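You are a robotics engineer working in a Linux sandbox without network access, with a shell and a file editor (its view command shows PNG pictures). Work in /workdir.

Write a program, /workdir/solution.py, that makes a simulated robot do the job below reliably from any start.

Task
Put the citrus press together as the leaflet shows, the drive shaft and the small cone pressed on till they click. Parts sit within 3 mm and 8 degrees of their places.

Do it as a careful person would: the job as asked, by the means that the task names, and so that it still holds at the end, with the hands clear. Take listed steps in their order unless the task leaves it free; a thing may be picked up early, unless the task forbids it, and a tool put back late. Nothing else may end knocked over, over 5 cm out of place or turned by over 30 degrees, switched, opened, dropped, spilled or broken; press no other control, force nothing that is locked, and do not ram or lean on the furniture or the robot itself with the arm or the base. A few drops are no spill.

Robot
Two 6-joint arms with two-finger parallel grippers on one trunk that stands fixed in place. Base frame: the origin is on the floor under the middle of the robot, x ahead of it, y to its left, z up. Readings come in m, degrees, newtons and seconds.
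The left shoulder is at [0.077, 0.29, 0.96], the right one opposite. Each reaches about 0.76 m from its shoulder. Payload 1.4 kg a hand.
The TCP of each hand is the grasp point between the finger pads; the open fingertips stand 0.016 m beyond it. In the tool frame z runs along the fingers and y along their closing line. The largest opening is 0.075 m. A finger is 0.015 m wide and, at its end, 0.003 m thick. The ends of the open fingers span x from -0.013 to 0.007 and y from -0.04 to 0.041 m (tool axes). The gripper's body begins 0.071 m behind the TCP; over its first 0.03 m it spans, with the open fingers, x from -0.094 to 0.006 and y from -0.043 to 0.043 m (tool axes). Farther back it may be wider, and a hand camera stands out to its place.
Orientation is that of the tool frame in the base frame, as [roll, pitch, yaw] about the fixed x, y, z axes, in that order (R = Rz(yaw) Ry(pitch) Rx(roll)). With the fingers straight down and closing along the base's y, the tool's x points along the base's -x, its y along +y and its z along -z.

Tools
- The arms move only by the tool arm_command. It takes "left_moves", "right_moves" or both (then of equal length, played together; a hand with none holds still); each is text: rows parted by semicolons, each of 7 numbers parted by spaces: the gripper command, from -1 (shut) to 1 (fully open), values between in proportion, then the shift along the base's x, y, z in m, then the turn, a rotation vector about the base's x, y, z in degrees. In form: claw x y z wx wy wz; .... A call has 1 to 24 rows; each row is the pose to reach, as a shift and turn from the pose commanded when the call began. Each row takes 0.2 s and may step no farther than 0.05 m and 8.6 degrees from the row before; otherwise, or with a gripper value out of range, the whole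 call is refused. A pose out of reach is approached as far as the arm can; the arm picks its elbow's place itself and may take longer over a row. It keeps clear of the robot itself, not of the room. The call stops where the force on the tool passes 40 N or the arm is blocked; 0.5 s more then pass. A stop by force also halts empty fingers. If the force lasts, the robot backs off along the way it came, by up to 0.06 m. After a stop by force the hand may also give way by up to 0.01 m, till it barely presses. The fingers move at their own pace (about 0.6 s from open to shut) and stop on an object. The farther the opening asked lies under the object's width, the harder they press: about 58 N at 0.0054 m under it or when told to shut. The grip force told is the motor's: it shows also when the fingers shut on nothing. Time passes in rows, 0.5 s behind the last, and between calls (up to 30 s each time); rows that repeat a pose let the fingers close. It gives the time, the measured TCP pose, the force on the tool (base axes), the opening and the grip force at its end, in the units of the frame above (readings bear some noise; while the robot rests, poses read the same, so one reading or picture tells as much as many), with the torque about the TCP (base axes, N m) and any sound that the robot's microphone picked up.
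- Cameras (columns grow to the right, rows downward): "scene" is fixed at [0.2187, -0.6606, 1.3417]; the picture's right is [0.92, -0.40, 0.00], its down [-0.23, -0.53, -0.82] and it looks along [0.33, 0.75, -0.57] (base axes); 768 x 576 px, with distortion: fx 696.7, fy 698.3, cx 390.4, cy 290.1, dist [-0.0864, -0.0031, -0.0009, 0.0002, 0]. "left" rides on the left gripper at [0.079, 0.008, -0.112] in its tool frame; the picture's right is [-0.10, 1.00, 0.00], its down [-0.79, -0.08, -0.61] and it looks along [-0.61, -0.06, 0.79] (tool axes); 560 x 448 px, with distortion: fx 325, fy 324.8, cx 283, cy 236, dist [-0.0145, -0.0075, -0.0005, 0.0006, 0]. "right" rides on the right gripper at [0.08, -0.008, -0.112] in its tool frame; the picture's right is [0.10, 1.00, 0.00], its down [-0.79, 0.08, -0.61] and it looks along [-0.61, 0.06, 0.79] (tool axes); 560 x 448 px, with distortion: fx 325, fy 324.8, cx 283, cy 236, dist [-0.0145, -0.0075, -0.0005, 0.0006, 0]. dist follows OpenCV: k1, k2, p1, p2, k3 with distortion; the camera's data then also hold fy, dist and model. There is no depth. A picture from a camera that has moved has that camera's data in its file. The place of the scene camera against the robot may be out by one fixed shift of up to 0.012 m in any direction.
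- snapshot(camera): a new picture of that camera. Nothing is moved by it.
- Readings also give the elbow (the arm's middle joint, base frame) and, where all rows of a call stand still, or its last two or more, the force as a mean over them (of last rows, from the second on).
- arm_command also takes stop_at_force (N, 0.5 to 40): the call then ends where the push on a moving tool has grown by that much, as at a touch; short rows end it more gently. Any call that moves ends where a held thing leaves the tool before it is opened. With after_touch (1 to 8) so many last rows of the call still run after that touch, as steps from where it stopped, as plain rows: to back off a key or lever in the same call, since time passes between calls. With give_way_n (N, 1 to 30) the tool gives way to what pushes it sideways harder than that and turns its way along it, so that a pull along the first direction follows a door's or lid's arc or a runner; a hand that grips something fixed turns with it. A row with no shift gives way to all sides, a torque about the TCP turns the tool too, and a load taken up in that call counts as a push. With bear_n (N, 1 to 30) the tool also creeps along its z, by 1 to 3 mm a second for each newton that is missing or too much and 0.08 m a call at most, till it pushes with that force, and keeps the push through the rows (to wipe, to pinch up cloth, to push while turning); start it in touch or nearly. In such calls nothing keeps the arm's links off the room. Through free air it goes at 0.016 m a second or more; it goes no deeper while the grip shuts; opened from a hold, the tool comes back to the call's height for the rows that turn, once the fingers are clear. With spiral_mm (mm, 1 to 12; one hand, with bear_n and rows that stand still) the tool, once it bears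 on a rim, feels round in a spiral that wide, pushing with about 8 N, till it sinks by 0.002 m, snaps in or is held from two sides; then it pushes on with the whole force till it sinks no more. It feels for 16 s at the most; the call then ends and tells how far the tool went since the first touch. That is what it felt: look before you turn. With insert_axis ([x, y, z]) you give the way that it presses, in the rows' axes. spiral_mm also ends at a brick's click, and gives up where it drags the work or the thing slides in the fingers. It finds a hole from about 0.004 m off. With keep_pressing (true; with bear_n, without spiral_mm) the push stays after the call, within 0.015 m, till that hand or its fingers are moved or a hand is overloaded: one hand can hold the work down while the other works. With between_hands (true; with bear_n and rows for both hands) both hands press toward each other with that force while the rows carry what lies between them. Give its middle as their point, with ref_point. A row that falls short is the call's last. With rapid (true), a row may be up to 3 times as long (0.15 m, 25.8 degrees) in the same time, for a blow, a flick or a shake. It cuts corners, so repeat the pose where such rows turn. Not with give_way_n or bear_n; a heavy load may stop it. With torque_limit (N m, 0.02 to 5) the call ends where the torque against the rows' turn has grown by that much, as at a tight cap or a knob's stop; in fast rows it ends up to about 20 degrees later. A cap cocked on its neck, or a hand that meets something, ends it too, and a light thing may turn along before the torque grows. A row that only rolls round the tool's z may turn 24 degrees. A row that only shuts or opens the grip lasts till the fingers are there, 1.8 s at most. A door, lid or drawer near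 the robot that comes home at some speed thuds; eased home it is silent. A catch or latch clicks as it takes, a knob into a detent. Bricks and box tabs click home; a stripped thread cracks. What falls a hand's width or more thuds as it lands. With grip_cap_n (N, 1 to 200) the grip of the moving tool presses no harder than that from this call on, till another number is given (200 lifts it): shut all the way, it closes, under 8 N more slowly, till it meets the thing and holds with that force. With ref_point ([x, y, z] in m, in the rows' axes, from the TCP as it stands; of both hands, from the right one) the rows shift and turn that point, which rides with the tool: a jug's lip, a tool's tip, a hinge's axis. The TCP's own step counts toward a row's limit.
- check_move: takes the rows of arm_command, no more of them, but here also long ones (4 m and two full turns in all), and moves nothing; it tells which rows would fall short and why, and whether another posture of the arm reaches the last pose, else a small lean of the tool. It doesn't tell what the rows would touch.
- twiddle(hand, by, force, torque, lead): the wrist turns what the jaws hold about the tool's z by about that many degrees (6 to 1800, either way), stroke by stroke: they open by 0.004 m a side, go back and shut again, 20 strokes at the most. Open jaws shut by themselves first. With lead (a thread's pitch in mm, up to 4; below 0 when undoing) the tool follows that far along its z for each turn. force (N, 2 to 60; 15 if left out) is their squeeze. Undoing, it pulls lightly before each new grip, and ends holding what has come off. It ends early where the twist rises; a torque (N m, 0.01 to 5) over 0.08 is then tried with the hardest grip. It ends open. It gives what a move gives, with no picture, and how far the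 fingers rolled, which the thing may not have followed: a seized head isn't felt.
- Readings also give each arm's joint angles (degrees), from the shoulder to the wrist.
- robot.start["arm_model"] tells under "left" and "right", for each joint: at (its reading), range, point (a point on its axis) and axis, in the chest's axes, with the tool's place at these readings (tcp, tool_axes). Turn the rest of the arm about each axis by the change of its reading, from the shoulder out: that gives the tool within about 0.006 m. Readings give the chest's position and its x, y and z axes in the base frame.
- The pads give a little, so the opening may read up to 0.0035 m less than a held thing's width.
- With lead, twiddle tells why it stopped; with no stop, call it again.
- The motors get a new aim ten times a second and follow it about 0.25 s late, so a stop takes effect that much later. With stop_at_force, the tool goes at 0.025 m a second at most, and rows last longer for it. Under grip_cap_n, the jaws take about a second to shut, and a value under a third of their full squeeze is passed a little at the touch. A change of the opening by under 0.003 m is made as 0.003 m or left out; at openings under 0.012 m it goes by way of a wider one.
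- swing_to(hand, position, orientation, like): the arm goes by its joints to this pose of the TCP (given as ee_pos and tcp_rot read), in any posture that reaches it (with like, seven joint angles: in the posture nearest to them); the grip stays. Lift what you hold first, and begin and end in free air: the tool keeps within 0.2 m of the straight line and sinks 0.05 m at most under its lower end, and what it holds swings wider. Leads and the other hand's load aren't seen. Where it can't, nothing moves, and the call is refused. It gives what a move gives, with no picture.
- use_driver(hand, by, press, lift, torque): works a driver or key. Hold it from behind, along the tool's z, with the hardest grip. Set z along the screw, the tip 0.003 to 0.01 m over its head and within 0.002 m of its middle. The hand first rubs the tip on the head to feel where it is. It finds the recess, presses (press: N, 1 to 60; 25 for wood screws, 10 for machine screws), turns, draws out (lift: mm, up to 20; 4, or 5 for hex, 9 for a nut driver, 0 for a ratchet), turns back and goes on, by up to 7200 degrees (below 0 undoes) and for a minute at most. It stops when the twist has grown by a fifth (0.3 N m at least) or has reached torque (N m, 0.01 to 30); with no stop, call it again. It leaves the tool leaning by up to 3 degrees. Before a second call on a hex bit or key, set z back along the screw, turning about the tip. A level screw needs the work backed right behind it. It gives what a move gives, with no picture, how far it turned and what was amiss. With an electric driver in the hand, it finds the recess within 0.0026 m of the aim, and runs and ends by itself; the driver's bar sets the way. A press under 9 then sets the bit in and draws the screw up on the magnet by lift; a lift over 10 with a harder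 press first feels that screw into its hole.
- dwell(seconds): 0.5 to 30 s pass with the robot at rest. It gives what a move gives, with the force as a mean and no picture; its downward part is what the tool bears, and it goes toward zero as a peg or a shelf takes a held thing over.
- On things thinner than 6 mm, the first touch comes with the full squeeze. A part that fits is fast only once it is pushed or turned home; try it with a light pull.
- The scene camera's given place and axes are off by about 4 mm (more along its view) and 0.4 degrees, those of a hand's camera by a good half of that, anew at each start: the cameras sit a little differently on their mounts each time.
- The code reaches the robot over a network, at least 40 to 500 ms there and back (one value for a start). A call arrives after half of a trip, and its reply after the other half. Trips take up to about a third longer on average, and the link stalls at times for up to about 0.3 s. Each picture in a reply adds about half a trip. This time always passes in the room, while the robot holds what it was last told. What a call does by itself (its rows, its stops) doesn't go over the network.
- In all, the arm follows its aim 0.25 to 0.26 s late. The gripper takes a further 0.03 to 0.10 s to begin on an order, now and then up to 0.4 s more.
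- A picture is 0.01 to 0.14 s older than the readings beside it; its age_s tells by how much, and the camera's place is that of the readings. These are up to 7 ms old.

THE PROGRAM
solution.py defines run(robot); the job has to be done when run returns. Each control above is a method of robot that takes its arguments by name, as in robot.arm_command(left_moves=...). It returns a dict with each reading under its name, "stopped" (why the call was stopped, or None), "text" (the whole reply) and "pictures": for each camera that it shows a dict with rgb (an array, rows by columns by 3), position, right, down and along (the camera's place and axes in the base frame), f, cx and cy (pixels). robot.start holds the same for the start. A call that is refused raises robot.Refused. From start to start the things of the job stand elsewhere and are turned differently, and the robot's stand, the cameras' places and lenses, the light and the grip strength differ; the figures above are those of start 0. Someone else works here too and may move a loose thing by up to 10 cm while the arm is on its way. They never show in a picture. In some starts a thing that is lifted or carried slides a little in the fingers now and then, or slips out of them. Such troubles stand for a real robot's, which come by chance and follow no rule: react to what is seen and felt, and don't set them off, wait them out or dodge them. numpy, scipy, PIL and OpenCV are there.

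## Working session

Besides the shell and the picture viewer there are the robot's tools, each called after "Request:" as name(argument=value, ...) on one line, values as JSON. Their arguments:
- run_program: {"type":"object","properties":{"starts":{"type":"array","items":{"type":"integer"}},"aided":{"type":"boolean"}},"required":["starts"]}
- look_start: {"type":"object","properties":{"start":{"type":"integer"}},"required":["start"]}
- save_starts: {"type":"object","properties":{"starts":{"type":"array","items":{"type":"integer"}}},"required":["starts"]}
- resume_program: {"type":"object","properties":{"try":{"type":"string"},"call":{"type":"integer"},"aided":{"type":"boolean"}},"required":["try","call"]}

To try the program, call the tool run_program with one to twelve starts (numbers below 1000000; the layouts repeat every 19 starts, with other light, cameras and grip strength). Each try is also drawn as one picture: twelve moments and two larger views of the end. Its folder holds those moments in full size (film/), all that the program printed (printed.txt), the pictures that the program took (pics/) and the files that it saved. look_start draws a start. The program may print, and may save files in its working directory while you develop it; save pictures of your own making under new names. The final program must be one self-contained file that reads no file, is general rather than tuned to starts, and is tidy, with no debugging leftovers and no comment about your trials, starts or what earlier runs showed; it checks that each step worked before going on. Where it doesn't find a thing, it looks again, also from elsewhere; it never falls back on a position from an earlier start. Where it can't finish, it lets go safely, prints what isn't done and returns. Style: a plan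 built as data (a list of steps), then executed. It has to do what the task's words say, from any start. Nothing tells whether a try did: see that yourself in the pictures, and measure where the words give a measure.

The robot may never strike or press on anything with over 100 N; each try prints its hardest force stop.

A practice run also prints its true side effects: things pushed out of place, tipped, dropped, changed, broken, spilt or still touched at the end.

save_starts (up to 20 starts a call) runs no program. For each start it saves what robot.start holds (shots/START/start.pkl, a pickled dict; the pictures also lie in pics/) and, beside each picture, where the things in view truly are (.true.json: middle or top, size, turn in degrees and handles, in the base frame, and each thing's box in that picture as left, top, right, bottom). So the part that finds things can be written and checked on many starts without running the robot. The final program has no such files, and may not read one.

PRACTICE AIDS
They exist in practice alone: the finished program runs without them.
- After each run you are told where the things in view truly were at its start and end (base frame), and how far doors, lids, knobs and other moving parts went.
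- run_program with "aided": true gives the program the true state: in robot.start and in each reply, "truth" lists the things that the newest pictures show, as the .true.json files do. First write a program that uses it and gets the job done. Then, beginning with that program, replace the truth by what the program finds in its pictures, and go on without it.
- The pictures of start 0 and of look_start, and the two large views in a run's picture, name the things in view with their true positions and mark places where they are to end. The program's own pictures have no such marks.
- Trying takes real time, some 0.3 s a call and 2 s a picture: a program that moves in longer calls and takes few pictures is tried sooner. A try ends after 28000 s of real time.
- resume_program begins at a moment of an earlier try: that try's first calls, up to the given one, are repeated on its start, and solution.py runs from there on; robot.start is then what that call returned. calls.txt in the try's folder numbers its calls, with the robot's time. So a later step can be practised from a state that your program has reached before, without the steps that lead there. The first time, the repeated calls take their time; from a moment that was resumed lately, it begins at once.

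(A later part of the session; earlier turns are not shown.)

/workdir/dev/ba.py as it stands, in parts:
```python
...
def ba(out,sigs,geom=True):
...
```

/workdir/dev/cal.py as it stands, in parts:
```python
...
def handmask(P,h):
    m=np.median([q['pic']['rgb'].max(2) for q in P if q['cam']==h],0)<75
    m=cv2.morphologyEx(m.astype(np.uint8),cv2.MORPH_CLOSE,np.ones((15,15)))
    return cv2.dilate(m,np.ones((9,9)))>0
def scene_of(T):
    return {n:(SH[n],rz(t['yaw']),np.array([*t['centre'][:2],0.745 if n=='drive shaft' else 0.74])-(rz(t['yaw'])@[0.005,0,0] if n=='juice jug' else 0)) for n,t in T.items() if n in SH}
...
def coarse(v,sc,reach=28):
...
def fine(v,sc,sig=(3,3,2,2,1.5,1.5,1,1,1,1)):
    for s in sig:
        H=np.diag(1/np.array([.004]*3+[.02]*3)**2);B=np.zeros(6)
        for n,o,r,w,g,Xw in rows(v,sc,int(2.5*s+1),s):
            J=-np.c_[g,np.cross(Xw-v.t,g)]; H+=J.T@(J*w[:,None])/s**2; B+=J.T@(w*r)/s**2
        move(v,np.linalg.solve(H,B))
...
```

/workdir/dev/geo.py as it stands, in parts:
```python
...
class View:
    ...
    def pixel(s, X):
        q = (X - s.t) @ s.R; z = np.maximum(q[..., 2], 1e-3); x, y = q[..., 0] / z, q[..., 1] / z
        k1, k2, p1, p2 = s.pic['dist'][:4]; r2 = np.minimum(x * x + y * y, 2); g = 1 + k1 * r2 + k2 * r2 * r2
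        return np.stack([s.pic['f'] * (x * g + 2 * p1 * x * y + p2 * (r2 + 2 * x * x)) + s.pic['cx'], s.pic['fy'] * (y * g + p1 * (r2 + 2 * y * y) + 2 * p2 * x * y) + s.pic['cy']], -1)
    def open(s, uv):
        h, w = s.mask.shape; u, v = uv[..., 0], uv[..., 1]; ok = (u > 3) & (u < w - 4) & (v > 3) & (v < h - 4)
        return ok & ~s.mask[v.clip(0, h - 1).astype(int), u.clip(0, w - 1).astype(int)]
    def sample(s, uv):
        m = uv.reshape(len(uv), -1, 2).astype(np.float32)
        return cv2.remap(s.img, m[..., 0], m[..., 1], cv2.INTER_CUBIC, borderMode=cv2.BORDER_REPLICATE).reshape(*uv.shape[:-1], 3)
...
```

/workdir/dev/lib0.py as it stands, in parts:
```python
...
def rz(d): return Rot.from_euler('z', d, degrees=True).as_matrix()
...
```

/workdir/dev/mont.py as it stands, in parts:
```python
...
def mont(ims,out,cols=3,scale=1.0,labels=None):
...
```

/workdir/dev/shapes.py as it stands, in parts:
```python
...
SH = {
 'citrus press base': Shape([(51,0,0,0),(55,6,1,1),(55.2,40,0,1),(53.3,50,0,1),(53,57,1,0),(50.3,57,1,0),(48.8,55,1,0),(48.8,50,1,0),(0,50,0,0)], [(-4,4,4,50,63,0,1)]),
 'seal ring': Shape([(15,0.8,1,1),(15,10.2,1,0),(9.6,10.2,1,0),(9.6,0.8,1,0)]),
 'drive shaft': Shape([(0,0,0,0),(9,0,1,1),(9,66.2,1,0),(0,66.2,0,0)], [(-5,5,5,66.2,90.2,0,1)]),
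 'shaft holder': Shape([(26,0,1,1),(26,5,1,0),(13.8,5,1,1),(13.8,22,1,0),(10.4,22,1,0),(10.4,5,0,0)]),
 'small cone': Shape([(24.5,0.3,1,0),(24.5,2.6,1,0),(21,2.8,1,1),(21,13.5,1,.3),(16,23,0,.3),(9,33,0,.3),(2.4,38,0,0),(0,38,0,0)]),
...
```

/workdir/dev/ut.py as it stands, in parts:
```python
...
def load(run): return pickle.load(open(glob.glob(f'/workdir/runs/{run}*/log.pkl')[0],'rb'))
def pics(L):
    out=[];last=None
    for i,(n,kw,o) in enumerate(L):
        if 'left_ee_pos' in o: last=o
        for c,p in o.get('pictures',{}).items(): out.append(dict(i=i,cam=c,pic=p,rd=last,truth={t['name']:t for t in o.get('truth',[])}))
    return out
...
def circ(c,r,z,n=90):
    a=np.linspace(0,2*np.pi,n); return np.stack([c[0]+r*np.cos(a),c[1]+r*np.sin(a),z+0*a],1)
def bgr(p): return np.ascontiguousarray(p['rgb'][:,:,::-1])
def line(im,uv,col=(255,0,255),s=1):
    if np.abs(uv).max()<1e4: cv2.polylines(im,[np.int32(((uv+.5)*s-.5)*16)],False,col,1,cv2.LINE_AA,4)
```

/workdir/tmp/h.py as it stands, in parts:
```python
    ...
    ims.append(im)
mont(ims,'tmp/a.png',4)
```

```bash
cd /workdir; cat > tmp/f2.py <<'E'
import sys; sys.path.insert(0,'dev')
from ba import *
_,S2=pickle.load(open('tmp/views3.pkl','rb')); SH.update(S2)
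L=load('005');P=pics(L); M=handmask(pics(load('004')),'right')
T=P[0]['truth']; sc=scene_of(T); H=[q for q in P[3:] if q['cam']=='right'][:63]
az=np.degrees(np.arctan2(-0.085+.3,.514-.06)); A=rz(az); cmd=np.zeros(3); res=[]
for k,q in enumerate(H):
    v=View(q['pic']); v.mask=M; R0,t0=v.R.copy(),v.t.copy()
    if k==0: coarse(v,sc);coarse(v,sc,10); fine(v,sc)
    else: v.R,v.t=R0@dR,t0+R0@dt; fine(v,sc,(2,1.5,1,1,.8,.8))
    dR,dt=R0.T@v.R,R0.T@(v.t-t0)
    rd=q['rd']; pt=np.array(rd['right_ee_pos']); E=v.R@R0.T; true=v.t+E@(pt-t0)
    if k==0: p00,t00,E0,q0=pt,true,E,np.delete(rd['right_joint angles'],2)
    n,kw,o=L[q['i']-1]
    if k>2: cmd+=np.float64(kw['right_moves'].split(';')[-1].split()[1:4])
    f=lambda x:' '.join('%5.1f'%a for a in x)
    print(k,'cmd',f(cmd@A*1e3),'|rd',f((pt-p00)@A*1e3),'|true-rd',f((true-t00-pt+p00)@A*1e3),'|rot',' '.join('%5.2f'%a for a in Rot.from_matrix(E@E0.T).as_rotvec(degrees=True)@A),'|q',f(np.delete(rd['right_joint angles'],2)-q0),'F',f(rd['right_wrist_force']@A))
E
python3 tmp/f2.py
```

```text
0 cmd   0.0   0.0   0.0 |rd   0.0   0.0   0.0 |true-rd   0.0   0.0   0.0 |rot  0.00  0.00  0.00 |q   0.0   0.0   0.0   0.0   0.0   0.0 F  -0.3  -1.4  -0.2
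1 cmd   0.0   0.0   0.0 |rd   0.0   0.0   0.0 |true-rd   0.0   0.0  -0.0 |rot  0.00  0.01  0.01 |q   0.0   0.0   0.0   0.0   0.0   0.0 F  -0.3  -1.4  -0.2
2 cmd   0.0   0.0   0.0 |rd  -0.1   0.0  -0.1 |true-rd  -0.0   0.0   0.0 |rot -0.01 -0.01 -0.00 |q   0.0   0.0   0.0  -0.1   0.0   0.0 F  -1.2  -0.3  -0.3
3 cmd  -0.0   2.0   0.0 |rd   0.0   2.0  -0.1 |true-rd  -0.1  -0.2   0.1 |rot  0.01 -0.00 -0.03 |q   0.2   0.0   0.0  -0.1   0.1   0.2 F  -0.8  -0.4   0.6
4 cmd  -0.0   4.0   0.0 |rd  -0.2   4.3  -0.1 |true-rd  -0.1  -0.1   0.0 |rot  0.06  0.02  0.01 |q   0.5   0.0   0.0  -0.1   0.1   0.5 F  -0.3  -0.5   0.6
5 cmd  -0.0   6.0   0.0 |rd   0.1   5.5  -0.4 |true-rd  -0.2  -0.3  -0.1 |rot  0.01  0.03 -0.00 |q   0.6   0.0   0.1  -0.3   0.1   0.6 F  -0.0  -0.8   0.8
6 cmd  -0.0   8.0   0.0 |rd   0.2   8.2  -0.7 |true-rd  -0.3   0.2   0.0 |rot  0.05  0.02 -0.02 |q   0.9   0.0   0.2  -0.3   0.1   0.8 F  -0.1  -0.5  -0.8
7 cmd  -0.0   6.0   0.0 |rd   0.2   7.3  -1.2 |true-rd  -0.3   1.1   0.1 |rot  0.04  0.04  0.07 |q   0.8   0.0   0.3  -0.5   0.1   0.8 F  -0.8  -0.7   0.1
8 cmd  -0.0   4.0   0.0 |rd   0.1   5.8  -1.2 |true-rd  -0.2   1.9   0.3 |rot  0.03  0.01  0.17 |q   0.7   0.0   0.3  -0.5   0.1   0.7 F  -0.8  -0.4   0.4
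9 cmd  -0.0   2.0   0.0 |rd  -0.2   3.8  -1.6 |true-rd  -0.2   1.7  -0.2 |rot  0.02 -0.01  0.19 |q   0.4   0.0   0.4  -0.5   0.1   0.5 F   1.0  -0.5   0.9
10 cmd   0.0  -0.0   0.0 |rd   0.1   1.5  -1.5 |true-rd  -0.3   1.6   0.0 |rot  0.00 -0.02  0.19 |q   0.1   0.0   0.3  -0.5   0.0   0.2 F   0.4   0.3  -0.3
11 cmd   0.0  -2.0   0.0 |rd  -0.4  -0.1  -2.0 |true-rd  -0.1   1.6   0.1 |rot -0.02 -0.01  0.19 |q   0.0   0.0   0.4  -0.5   0.0   0.0 F   0.0  -0.2   1.2
12 cmd   0.0  -4.0   0.0 |rd  -0.2  -2.2  -1.8 |true-rd   0.0   1.8   0.2 |rot -0.03 -0.03  0.18 |q  -0.3   0.0   0.4  -0.5  -0.1  -0.2 F   0.3  -0.3  -0.7
13 cmd   0.0  -6.0   0.0 |rd  -0.1  -4.7  -1.7 |true-rd  -0.1   1.4  -0.0 |rot -0.04 -0.01  0.17 |q  -0.6   0.0   0.3  -0.5  -0.1  -0.5 F  -0.4   1.0   0.2
14 cmd   0.0  -8.0   0.0 |rd   0.1  -6.3  -1.8 |true-rd  -0.0   1.4   0.0 |rot -0.05 -0.05  0.18 |q  -0.8   0.1   0.3  -0.5  -0.2  -0.7 F  -0.5   0.5  -0.1
15 cmd   0.0  -6.0   0.0 |rd   0.1  -5.5  -1.6 |true-rd  -0.1   0.6   0.2 |rot -0.05 -0.02  0.09 |q  -0.7   0.0   0.3  -0.5  -0.2  -0.7 F  -0.8   0.4   0.2
16 cmd   0.0  -4.0   0.0 |rd  -0.1  -4.0  -1.7 |true-rd  -0.0  -0.6   0.1 |rot -0.06 -0.05 -0.03 |q  -0.5   0.0   0.3  -0.5  -0.2  -0.6 F  -0.1   0.4   0.5
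17 cmd   0.0  -2.0   0.0 |rd  -0.2  -2.1  -1.8 |true-rd  -0.1  -0.4  -0.1 |rot -0.01 -0.05 -0.01 |q  -0.3   0.0   0.3  -0.5  -0.2  -0.4 F  -0.0   0.1   0.1
18 cmd   0.0  -0.0   0.0 |rd  -0.1  -0.0  -1.7 |true-rd  -0.2  -0.4  -0.0 |rot  0.00 -0.03 -0.01 |q  -0.1   0.0   0.3  -0.5  -0.2  -0.2 F   0.3  -0.3   0.3
19 cmd  -0.0   2.0   0.0 |rd  -0.1   2.6  -1.7 |true-rd  -0.2  -0.1   0.0 |rot  0.04 -0.02  0.00 |q   0.2   0.0   0.4  -0.5  -0.1   0.1 F  -1.4  -0.6   0.2
20 cmd  -0.0   4.0   0.0 |rd  -0.4   4.2  -1.7 |true-rd  -0.1  -0.3  -0.2 |rot  0.06 -0.01  0.01 |q   0.4   0.0   0.4  -0.5  -0.1   0.3 F  -0.2  -1.2  -0.3
21 cmd  -0.0   2.0   0.0 |rd  -0.1   3.1  -1.7 |true-rd  -0.1   0.6  -0.0 |rot  0.04 -0.03  0.12 |q   0.3   0.0   0.4  -0.5  -0.1   0.3 F   0.1  -0.3  -0.6
22 cmd   0.0  -0.0   0.0 |rd  -0.1   1.7  -1.8 |true-rd  -0.0   1.8  -0.1 |rot  0.03 -0.03  0.19 |q   0.1   0.0   0.3  -0.5  -0.1   0.2 F   0.3   0.6  -0.2
23 cmd   2.0   0.0   0.0 |rd   1.7   1.9  -0.1 |true-rd  -0.2   1.5   0.2 |rot  0.03 -0.01  0.18 |q   0.2   0.2  -0.3  -0.2  -0.1   0.2 F  -2.2   0.5   0.2
24 cmd   4.0   0.0   0.0 |rd   4.0   2.1  -0.9 |true-rd  -0.1   1.3   0.1 |rot  0.01 -0.03  0.14 |q   0.2   0.7  -1.0  -0.1  -0.1   0.2 F  -1.7  -0.4   0.6
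25 cmd   6.0   0.0   0.0 |rd   6.1   2.2  -0.6 |true-rd  -0.3   1.4   0.0 |rot  0.02 -0.06  0.16 |q   0.2   1.2  -1.9   0.4  -0.1   0.2 F  -1.8  -1.4  -0.3
26 cmd   8.0   0.0   0.0 |rd   8.1   2.2  -1.5 |true-rd  -0.2   1.2   0.1 |rot  0.01 -0.03  0.14 |q   0.2   1.8  -2.6   0.5  -0.1   0.1 F  -1.9   1.0   0.3
27 cmd   6.0   0.0   0.0 |rd   6.7   2.0  -2.8 |true-rd  -0.1   1.2  -0.2 |rot  0.03 -0.00  0.13 |q   0.2   1.7  -2.2   0.4  -0.1   0.1 F   1.0   0.3  -0.7
28 cmd   4.0   0.0   0.0 |rd   3.6   1.8  -5.2 |true-rd  -0.1   1.1  -0.3 |rot  0.06  0.05  0.13 |q   0.1   1.5  -1.4   0.3  -0.1   0.1 F   2.6  -0.3  -0.5
29 cmd   2.0   0.0   0.0 |rd   2.0   1.9  -4.9 |true-rd  -0.1   1.2  -0.3 |rot  0.07  0.01  0.14 |q   0.2   1.2  -0.9   0.1  -0.1   0.1 F   2.3  -1.1  -0.3
30 cmd  -0.0  -0.0   0.0 |rd  -0.6   1.7  -5.3 |true-rd  -0.1   1.3  -0.3 |rot  0.07 -0.00  0.15 |q   0.1   0.6   0.2  -0.4  -0.1   0.1 F   1.0   0.3  -0.2
31 cmd  -2.0  -0.0   0.0 |rd  -2.4   1.7  -4.8 |true-rd   0.1   1.3  -0.1 |rot  0.04 -0.00  0.14 |q   0.1   0.0   1.0  -0.7  -0.1   0.1 F   2.5  -0.1   0.3
32 cmd  -4.0  -0.0   0.0 |rd  -4.0   1.6  -5.0 |true-rd  -0.1   1.4  -0.2 |rot  0.05  0.02  0.16 |q   0.1  -0.3   1.6  -1.0  -0.1   0.1 F   2.5   0.4  -0.2
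33 cmd  -6.0  -0.0   0.0 |rd  -6.7   1.6  -5.7 |true-rd   0.0   1.2  -0.2 |rot  0.07 -0.01  0.18 |q   0.1  -0.9   2.6  -1.4  -0.1   0.1 F   1.8   0.0   0.1
34 cmd  -8.0  -0.0   0.0 |rd  -8.3   1.6  -5.4 |true-rd  -0.2   1.3  -0.2 |rot  0.05  0.01  0.15 |q   0.1  -1.2   3.1  -1.5  -0.1   0.1 F   1.6   0.0  -0.1
35 cmd  -6.0  -0.0   0.0 |rd  -7.8   1.7  -4.7 |true-rd  -0.1   1.5  -0.1 |rot  0.06 -0.02  0.16 |q   0.1  -1.2   2.9  -1.5  -0.1   0.1 F  -1.0   0.4  -0.2
36 cmd  -4.0  -0.0   0.0 |rd  -4.2   1.6  -1.5 |true-rd  -0.2   1.4   0.3 |rot  0.02 -0.04  0.19 |q   0.1  -1.1   2.1  -1.3  -0.1   0.1 F  -1.4  -0.3  -1.4
37 cmd  -2.0  -0.0   0.0 |rd  -2.0   1.5  -1.4 |true-rd  -0.1   1.3   0.3 |rot  0.01 -0.05  0.16 |q   0.1  -0.7   1.4  -1.0  -0.1   0.1 F  -1.4  -0.2   0.0
38 cmd  -0.0  -0.0   0.0 |rd   0.1   1.6  -0.9 |true-rd  -0.2   1.4  -0.0 |rot -0.00 -0.03  0.17 |q   0.1  -0.2   0.5  -0.7  -0.1   0.1 F  -1.7  -0.3  -0.8
39 cmd   2.0   0.0   0.0 |rd   1.6   1.6  -1.1 |true-rd  -0.1   1.3   0.3 |rot -0.02 -0.03  0.15 |q   0.1   0.2  -0.1  -0.5  -0.1   0.1 F  -1.3  -0.0   0.0
40 cmd   4.0   0.0   0.0 |rd   3.9   1.7  -1.5 |true-rd  -0.1   1.3   0.1 |rot  0.01 -0.03  0.15 |q   0.1   0.8  -0.9  -0.2  -0.1   0.1 F  -2.1   0.4   0.0
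41 cmd   2.0   0.0   0.0 |rd   2.7   1.7  -2.7 |true-rd  -0.1   1.3  -0.3 |rot  0.02 -0.01  0.13 |q   0.1   0.7  -0.6  -0.3  -0.1   0.1 F   0.5  -1.1   1.5
42 cmd  -0.0  -0.0   0.0 |rd  -0.3   1.6  -4.7 |true-rd  -0.2   1.2  -0.1 |rot  0.03  0.02  0.15 |q   0.1   0.4   0.2  -0.5  -0.1   0.1 F   1.8  -0.3   0.6
43 cmd  -0.0  -0.0   2.0 |rd  -0.8   1.5  -4.7 |true-rd  -0.2   1.3  -0.3 |rot  0.06  0.00  0.17 |q   0.1   0.4   0.2  -0.3  -0.1   0.1 F   0.0  -0.2  -1.3
44 cmd  -0.0  -0.0   4.0 |rd  -1.3   1.4  -3.5 |true-rd  -0.2   1.3  -0.2 |rot  0.06 -0.01  0.14 |q   0.1   0.3   0.2  -0.1  -0.1   0.1 F  -0.3  -0.2  -1.8
45 cmd  -0.0  -0.0   6.0 |rd  -0.9   1.5   0.5 |true-rd  -0.2   1.2  -0.1 |rot  0.04  0.01  0.13 |q   0.1   0.0  -0.3   0.5  -0.1   0.1 F   0.9   0.2   0.0
46 cmd  -0.0  -0.0   8.0 |rd  -1.5   1.5   1.0 |true-rd  -0.1   1.4  -0.2 |rot  0.06  0.02  0.15 |q   0.1   0.1  -0.4   0.8  -0.1   0.1 F   0.4  -0.1  -0.9
47 cmd  -0.0  -0.0   6.0 |rd  -1.3   1.5   1.0 |true-rd  -0.1   1.4  -0.2 |rot  0.07  0.01  0.16 |q   0.1   0.1  -0.4   0.7  -0.1   0.1 F   0.8   0.5  -0.3
48 cmd  -0.0  -0.0   4.0 |rd  -0.3   1.7   0.9 |true-rd  -0.3   0.9   0.0 |rot  0.02  0.02  0.10 |q   0.1   0.1  -0.4   0.5  -0.1   0.1 F   1.0   0.7   0.5
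49 cmd  -0.0  -0.0   2.0 |rd  -0.2   1.7  -0.3 |true-rd  -0.2   1.2  -0.0 |rot  0.03  0.00  0.14 |q   0.1   0.1  -0.1   0.0  -0.1   0.1 F   0.5   0.2   1.0
50 cmd  -0.0  -0.0   0.0 |rd   0.7   1.7  -0.9 |true-rd  -0.2   1.3   0.2 |rot  0.02 -0.04  0.15 |q   0.1   0.1   0.1  -0.3  -0.1   0.1 F   0.9   0.6   0.4
51 cmd  -0.0  -0.0  -2.0 |rd   0.2   1.7  -2.8 |true-rd  -0.1   0.9  -0.0 |rot  0.00 -0.04  0.13 |q   0.1   0.1   0.5  -0.8  -0.1   0.1 F   0.9  -0.2   0.4
52 cmd  -0.0  -0.0  -4.0 |rd   0.0   1.4  -4.1 |true-rd   0.0   1.1   0.2 |rot  0.00 -0.03  0.14 |q   0.1   0.1   0.9  -1.2  -0.1   0.1 F  -0.4  -0.6  -0.7
53 cmd  -0.0  -0.0  -6.0 |rd   0.4   1.5  -6.1 |true-rd  -0.0   1.0  -0.0 |rot -0.01 -0.03  0.15 |q   0.1   0.2   1.1  -1.6  -0.1   0.1 F  -0.4   0.5   0.2
54 cmd  -0.0  -0.0  -8.0 |rd   0.5   1.5  -7.4 |true-rd  -0.3   1.1   0.1 |rot -0.01  0.01  0.12 |q   0.1   0.3   1.2  -1.9  -0.1   0.1 F  -0.0   0.4   0.4
55 cmd  -0.0  -0.0  -6.0 |rd   0.5   1.3  -7.4 |true-rd  -0.2   1.4   0.1 |rot -0.01  0.02  0.14 |q   0.1   0.3   1.2  -1.8  -0.1   0.1 F  -0.5   0.3   0.7
56 cmd  -0.0  -0.0  -4.0 |rd  -0.2   1.4  -6.8 |true-rd  -0.1   1.2   0.0 |rot  0.01 -0.01  0.12 |q   0.1   0.3   1.0  -1.4  -0.1   0.1 F  -1.4   0.0  -0.3
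57 cmd  -0.0  -0.0  -2.0 |rd  -1.0   1.7  -7.0 |true-rd  -0.2   0.7   0.2 |rot  0.05  0.01  0.11 |q   0.1   0.3   1.0  -1.2  -0.1   0.1 F  -0.6   0.1  -1.1
58 cmd  -0.0  -0.0   0.0 |rd  -0.5   1.5  -4.7 |true-rd  -0.1   1.0  -0.3 |rot  0.03 -0.00  0.12 |q   0.1   0.3   0.5  -0.7  -0.1   0.1 F  -0.7  -0.5  -1.3
59 cmd  -0.0  -0.0   2.0 |rd  -1.3   1.9  -4.5 |true-rd  -0.0   1.0  -0.4 |rot  0.06  0.01  0.09 |q   0.1   0.3   0.5  -0.5  -0.1   0.1 F   0.2   0.0   0.1
60 cmd  -0.0  -0.0   4.0 |rd  -1.5   1.3  -2.7 |true-rd  -0.2   1.0  -0.2 |rot  0.07  0.04  0.13 |q   0.1   0.3   0.0   0.1  -0.1   0.1 F   0.4   0.0  -0.9
61 cmd  -0.0  -0.0   2.0 |rd  -1.5   1.4  -2.7 |true-rd  -0.2   1.0  -0.2 |rot  0.04  0.02  0.11 |q   0.1   0.3   0.1   0.1  -0.1   0.1 F   1.0  -0.0   0.2
62 cmd  -0.0  -0.0   0.0 |rd  -0.1   1.0  -3.0 |true-rd  -0.0   1.0  -0.1 |rot  0.04  0.03  0.14 |q   0.0   0.3   0.1  -0.4  -0.1   0.1 F   1.6   0.7   2.0
```

```bash
cd /workdir; cat > tmp/f3.py <<'E'
import sys; sys.path.insert(0,'dev')
from ba import *
L=load('005');P=pics(L)
Q=P[-7:]
for q in P[-14:]: print(q['cam'],q['rd']['right_grip_width'],q['rd']['right_gripper_force'])
g=lambda im:np.uint8(255*(im/255.)**0.55)
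ims=[]
for q in (Q[0],Q[3],Q[5]):
    im=g(bgr(q['pic'])); im=cv2.resize(im[170:],None,fx=2,fy=2,interpolation=cv2.INTER_CUBIC)
    for u in range(0,560,20): cv2.line(im,(2*u,0),(2*u,8),(0,0,255)); u%40 or cv2.putText(im,str(u),(2*u-10,20),0,.4,(0,0,255))
    for v in range(180,448,20): cv2.line(im,(0,2*(v-170)),(8,2*(v-170)),(0,0,255)); cv2.putText(im,str(v),(10,2*(v-170)+4),0,.4,(0,0,255))
    ims.append(im)
mont(ims,'tmp/a.png',1)
E
python3 tmp/f3.py
```

```text
right 0.075 0.0
right 0.0601 0.0
right 0.045 0.1
right 0.03 0.0
right 0.015 0.1
right 0.0 45.9
scene 0.0 45.9
right 0.075 0.1
scene 0.075 0.1
right 0.056 0.1
right 0.038 0.1
right 0.019 0.1
right 0.0 45.6
scene 0.0 45.6
```

View /workdir/tmp/a.png

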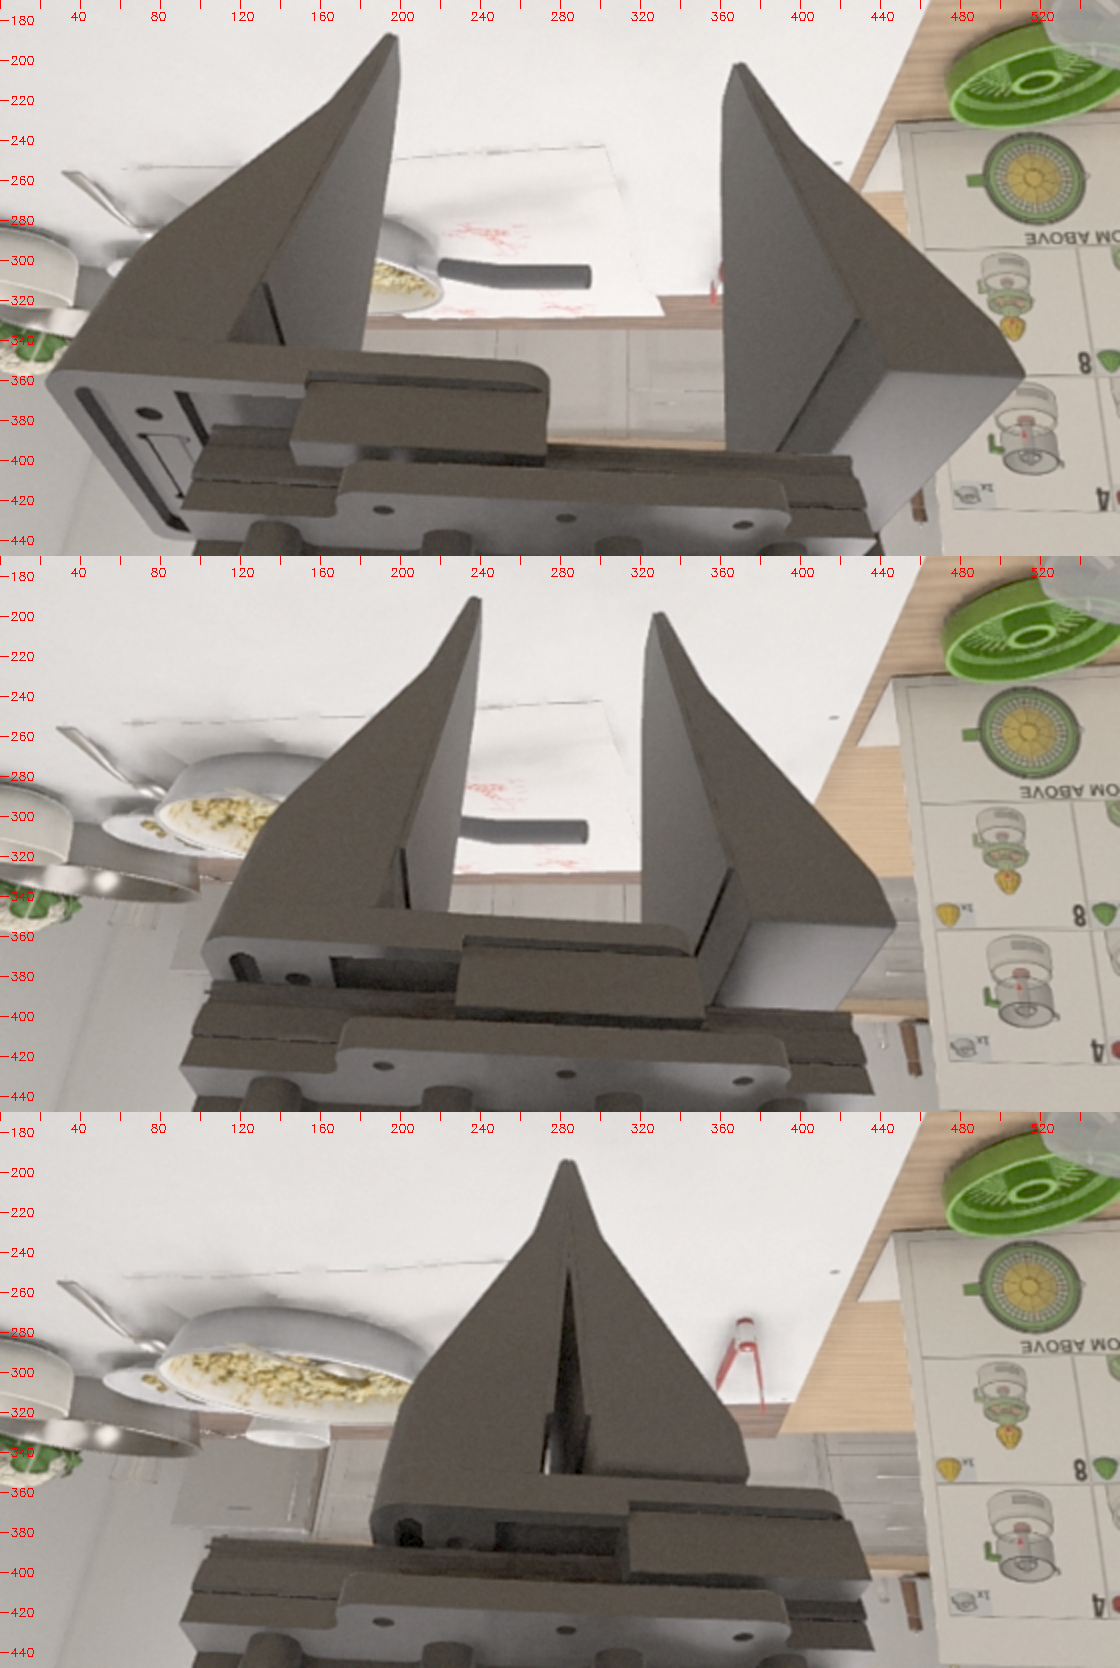

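```bash
cd /workdir; cat > tmp/f4.py <<'E'
import sys; sys.path.insert(0,'dev')
from ba import *
L=load('005');P=pics(L); q=P[-7]; v=View(q['pic']); rd=q['rd']
Rt=Rot.from_euler('xyz',rd['right_tcp_rot'],degrees=True).as_matrix(); pt=np.array(rd['right_ee_pos'])
v.R,v.t=Rt.T@v.R,Rt.T@(v.t-pt); print(v.t,v.R)
F={'tip':[(195,187),(237,190.5),(282,193.5),(370,201.5),(329,198),(286,194)],'kink':[(165,220),(214,224),(268,228),(399,239),(353,236),(301,231)],
'shoulder':[(60,305),(124,313),(199,321),(503,340),(441,336),(371,331)],'corner':[(24,360),(101,368),(185,375)],'corner2':[None]*3+[(513,357),(448,353),(375,347)],'backkink':[(200,207),(241,211),None,(361,222),(322,218),None],'innerbase':[(131,311),(200,317),(280,324),(429,329),(366,326),(292,323)],
'bar':[(275,355),(348,360),(421,365)],'barfoot':[(273,401),(352,405),(436,413)],'back':[(182,345),(225,347),None,(363,394),(321,340)]}
for n,U in F.items():
    def f(x): return np.concatenate([v.pixel(np.array([x[0],s*(x[1]+w/2),x[2]]))-u for u,w,s in zip(U,[.075,.038,0]*2,[-1]*3+[1]*3) if u])
    r=least_squares(f,[0,0,-.03]); print(n,np.round(r.x*1e3,1),np.round(r.fun,1))
ims=[]
for s,h in[(14,'right'),(16,'right'),(17,'left'),(8,'left'),(0,'right'),(4,'left')]:
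    st=pickle.load(open(f'shots/{s}/start.pkl','rb')); v=View(st['pictures']['scene']); Rt=Rot.from_euler('xyz',st[h+'_tcp_rot'],degrees=True).as_matrix(); pt=np.array(st[h+'_ee_pos'])
    c=v.pixel(pt+Rt@[0,0,-.08]); k=0.0013/(np.linalg.norm(pt-v.t)/v.pic['f']); k=1/k*2.3; M=np.array([[k,0,260-k*c[0]],[0,k,260-k*c[1]]]); im=cv2.warpAffine(np.uint8(255*(bgr(v.pic)/255.)**.6),M,(520,520),flags=cv2.INTER_CUBIC)
    def dr(X,col): line(im,v.pixel(np.array(X)/1e3@Rt.T+pt)@M[:,:2].T+M[:,2],col)
    for sg in(-1,1): dr([[7,sg*37.5,16],[-1,sg*37.5,16],[-13,sg*37.5,-5],[-45,sg*37.5,-38],[-94,sg*37.5,-55],[-94,sg*37.5,-71],[7,sg*37.5,-71],[7,sg*37.5,16]],(0,0,255))
    for z in(-71,-105): dr([[7,-43,z],[7,43,z],[-94,43,z],[-94,-43,z],[7,-43,z]],(0,255,0))
    dr([[0,0,-140],[79,0,-112]],(255,0,0)); dr([[-44,0,-100],[-44,0,-240]],(255,0,0))
    ims.append(im)
mont(ims,'tmp/a.png',3)
E
python3 tmp/f4.py
```

```text
[ 0.0787 -0.0076 -0.1112] [[ 0.0976 -0.787  -0.6092]
 [ 0.9952  0.0767  0.0603]
 [-0.0007 -0.6122  0.7907]]
tip [ 6.5  1.1 12.6] [ 0.2 -0.3  1.1 -0.2 -0.3  0.4  0.2 -0.   0.3 -0.   0.5  0.3]
kink [  7.2   6.4 -14.5] [-0.7  0.4  1.5  0.4 -0.8  0.4  0.7 -0.2 -1.1 -1.   0.7  0.1]
shoulder [  7.6  22.9 -57.4] [-7.9  4.7  0.7  1.7 -0.5 -1.5 -2.6 -3.  -3.9 -2.4 -1.4 -1.2]
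corner [  4.1  23.9 -70.3] [-1.1  2.5  1.8 -0.2 -0.8 -2.4]
corner2 [  8.2  22.9 -63.6] [ 0.6 -1.4 -1.1 -0.5  0.4  1.8]
backkink [-4.4 -0.3 12.7] [-0.1  0.9 -0.1  0.2  0.1 -1.  -0.1 -0.2]
innerbase [  9.1   2.1 -57.7] [ 1.   1.3  4.7 -0.  -2.2 -2.5  2.7  1.6 -1.1  0.7  2.1 -0.5]
bar [  6.  -35.  -65.9] [-0.1  1.2  0.1  0.1 -0.  -1.3]
barfoot [  5.8 -34.6 -77.2] [-1.1  1.9  2.   1.5 -0.9 -3.5]
back [-41.1   0.3 -36.6] [ -2.7   6.1   0.5   6.8   0.5 -32.7  -1.5  19. ]
```

View /workdir/tmp/a.png

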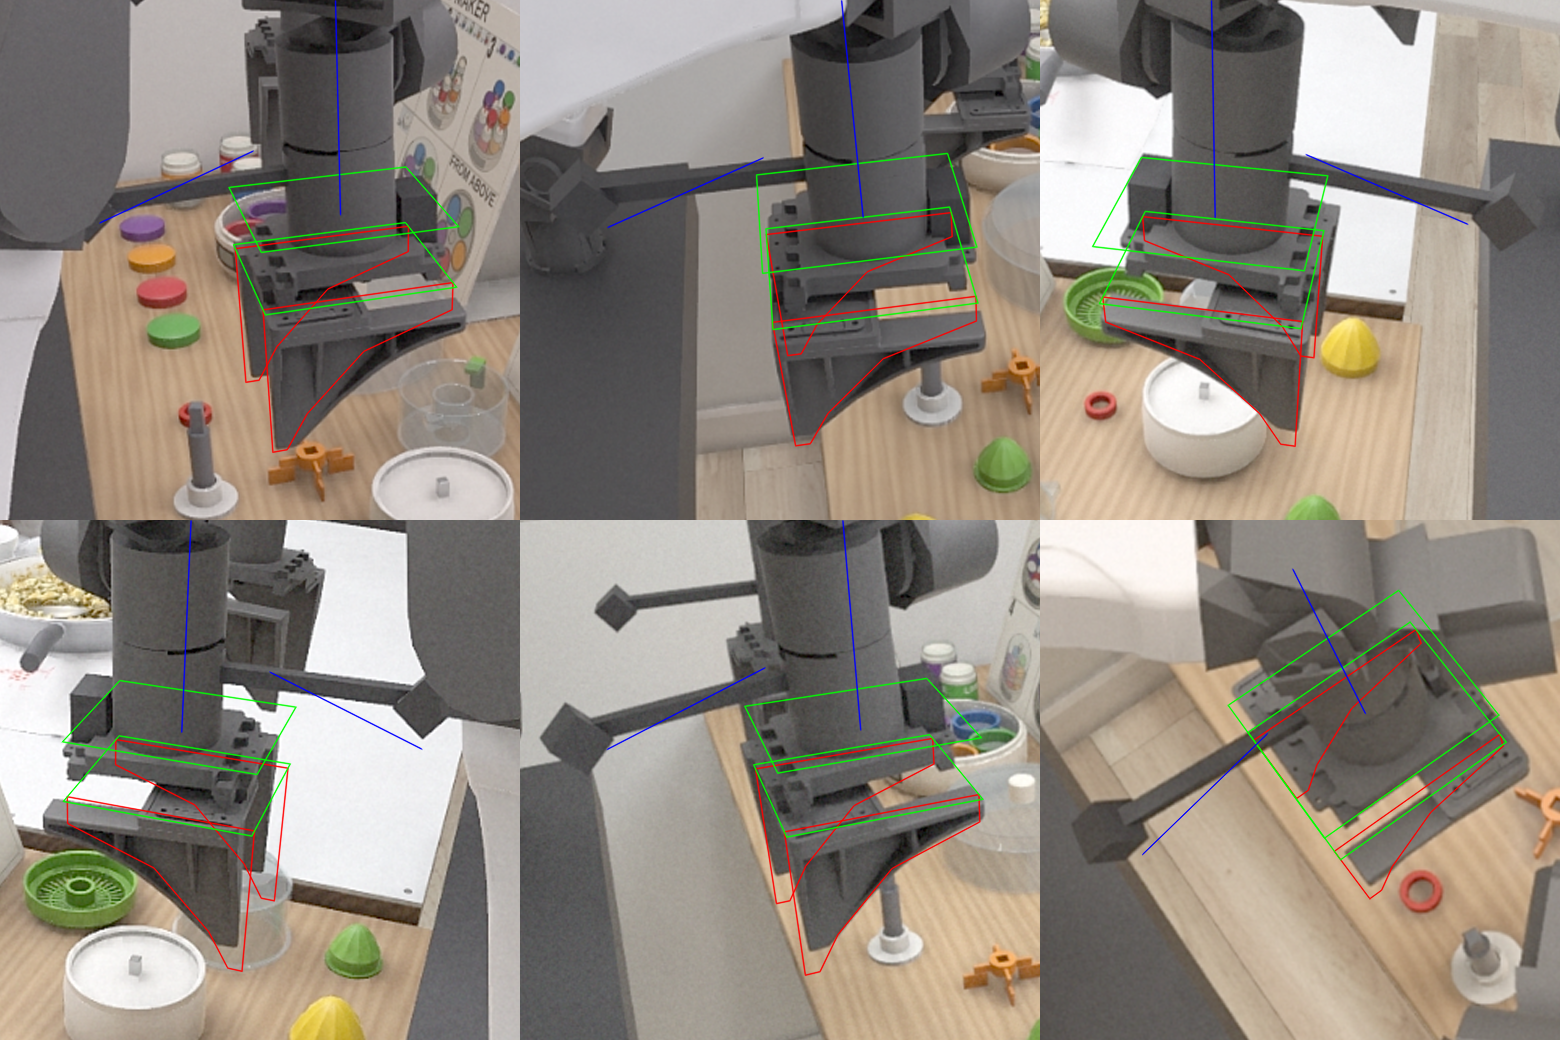

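```bash
cd /workdir
cat > tmp/col.py <<'E'
import sys; sys.path.insert(0,'dev')
from ba import *
_,S2=pickle.load(open('tmp/views3.pkl','rb')); SH.update(S2)
pts={'seal ring':(12,10.5),'pulp wiper':(9,27),'small cone':(12,28),'large cone':(17,35),'pulp strainer':(44,10),'citrus press base':(28,50),'shaft holder':(20,5),'drive shaft':(3,45),'dust cover':(5,94),'juice jug':(33,25)}
D={};VS=[];lab=[]
for s in range(19):
    st=pickle.load(open(f'shots/{s}/start.pkl','rb')); T={}
    for c in ['scene','left','right']: T.update({t['name']:t for t in json.load(open(f'shots/{s}/pics/000_{c}.true.json'))['things']})
    sc=scene_of(T); v=View(st['pictures']['scene']); coarse(v,sc,14); fine(v,sc); VS.append((v,sc,T))
    b=sc['citrus press base'][2]; g=np.stack(np.meshgrid(np.arange(-.2,.03,.005),np.arange(-.2,.3,.005),[0]),-1).reshape(-1,3)+b
    c=v.sample(v.pixel(g)[:,None])[:,0]; L=np.log(c+8); ok=(L[:,0]-L[:,2]>.25); wood=np.median(L[ok],0)
    f=lambda L:np.c_[L[:,0]-L[:,1],L[:,1]-L[:,2],L.mean(1)]
    D.setdefault('wood abs',[]).append(f(wood[None])[0]); D.setdefault('wood sd',[]).append(np.median(np.abs(f(L[ok])-f(wood[None])),0)*1.48)
    for n,(r,z) in pts.items():
        L=np.log(v.sample(v.pixel(circ(sc[n][2],r/1e3,sc[n][2][2]+z/1e3,30))[:,None])[:,0]+8)
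        if np.median(L)>4.3 or n not in('citrus press base','dust cover','juice jug'): D.setdefault(n,[]).append(np.median(f(L-wood),0))
    if s in (0,2,5,7,14,15,16,9):
        a,z=np.meshgrid(np.radians(np.arange(90,270,.5)),np.arange(45,0,-.5)/1e3); yaw=np.radians(T['citrus press base']['yaw']+90)
        lab.append(np.uint8(v.sample(v.pixel(np.stack([.055*np.cos(a+yaw),.055*np.sin(a+yaw),z],-1)+b)).clip(0,255))[:,:,::-1])
for n,d in D.items(): print(n,np.round(np.percentile(d,[10,50,90],axis=0).T,2).tolist())
pickle.dump(VS,open('tmp/scenes.pkl','wb'))
out,_=pickle.load(open('tmp/views3.pkl','rb'))
for run,q,v,sc in [out[1],out[4],out[5],out[7]]:
    b=sc['citrus press base'][2]; a,z=np.meshgrid(np.radians(np.arange(90,270,.5)),np.arange(45,0,-.5)/1e3); yaw=np.radians(2)
    lab.append(np.uint8(v.sample(v.pixel(np.stack([.055*np.cos(a+yaw),.055*np.sin(a+yaw),z],-1)+b)).clip(0,255))[:,:,::-1])
mont(lab,'tmp/b.png',4)
ims=[]
for s in (2,7,9,13):
    v,sc,T=VS[s]; im=bgr(v.pic); dx,dy=T['clear dome']['centre'][:2]; lx=dx+.116; ly=dy-.32
    for r,z in((.0925,.74),(.088,.74+.05),(.013,.824)): line(im,v.pixel(circ((dx,dy),r,z)))
    line(im,v.pixel(np.array([[lx,ly-.21,.74],[lx,ly+.21,.74],[lx+.075,ly+.21,1.03],[lx+.075,ly-.21,1.03],[lx,ly-.21,.74]])))
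    line(im,v.pixel(np.array([[.14,-.42,.893],[.14,.42,.893],[-.05,.42,.893],[-.05,-.42,.893],[.14,-.42,.893]])),(0,255,0))
    line(im,v.pixel(np.array([[dx-.25,dy-.555,.77],[dx+.3,dy-.555,.77]])),(0,0,255))
    ims.append(im)
mont(ims,'tmp/a.png',2,.9)
cv2.imwrite('tmp/a.png',np.vstack([cv2.imread('tmp/a.png'),cv2.resize(cv2.imread('tmp/b.png'),(1382,259))]))
E
python3 tmp/col.py
```

```text
wood abs [[0.19, 0.21, 0.26], [0.24, 0.29, 0.34], [4.73, 4.89, 4.98]]
wood sd [[0.01, 0.02, 0.03], [0.02, 0.03, 0.04], [0.12, 0.14, 0.2]]
seal ring [[0.48, 0.76, 0.86], [-0.21, -0.16, -0.12], [-0.56, -0.45, -0.37]]
pulp wiper [[0.21, 0.27, 0.33], [0.18, 0.28, 0.43], [-0.12, -0.01, 0.14]]
small cone [[-0.59, -0.54, -0.2], [-0.23, 0.61, 0.78], [-0.51, -0.32, -0.2]]
large cone [[-0.14, -0.01, 0.01], [0.46, 0.98, 1.12], [-0.46, -0.15, -0.04]]
pulp strainer [[-0.61, -0.57, -0.21], [-0.21, 0.56, 0.64], [-0.8, -0.6, -0.44]]
citrus press base [[-0.21, -0.19, -0.18], [-0.28, -0.26, -0.24], [0.47, 0.56, 0.63]]
shaft holder [[-0.21, -0.19, -0.18], [-0.28, -0.26, -0.23], [0.21, 0.34, 0.41]]
drive shaft [[-0.17, -0.14, -0.1], [-0.3, -0.23, -0.18], [-0.83, -0.69, -0.55]]
dust cover [[-0.21, -0.2, -0.18], [-0.3, -0.28, -0.24], [0.48, 0.59, 0.65]]
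juice jug [[-0.17, -0.14, -0.13], [-0.24, -0.19, -0.16], [-0.22, -0.02, 0.19]]
```

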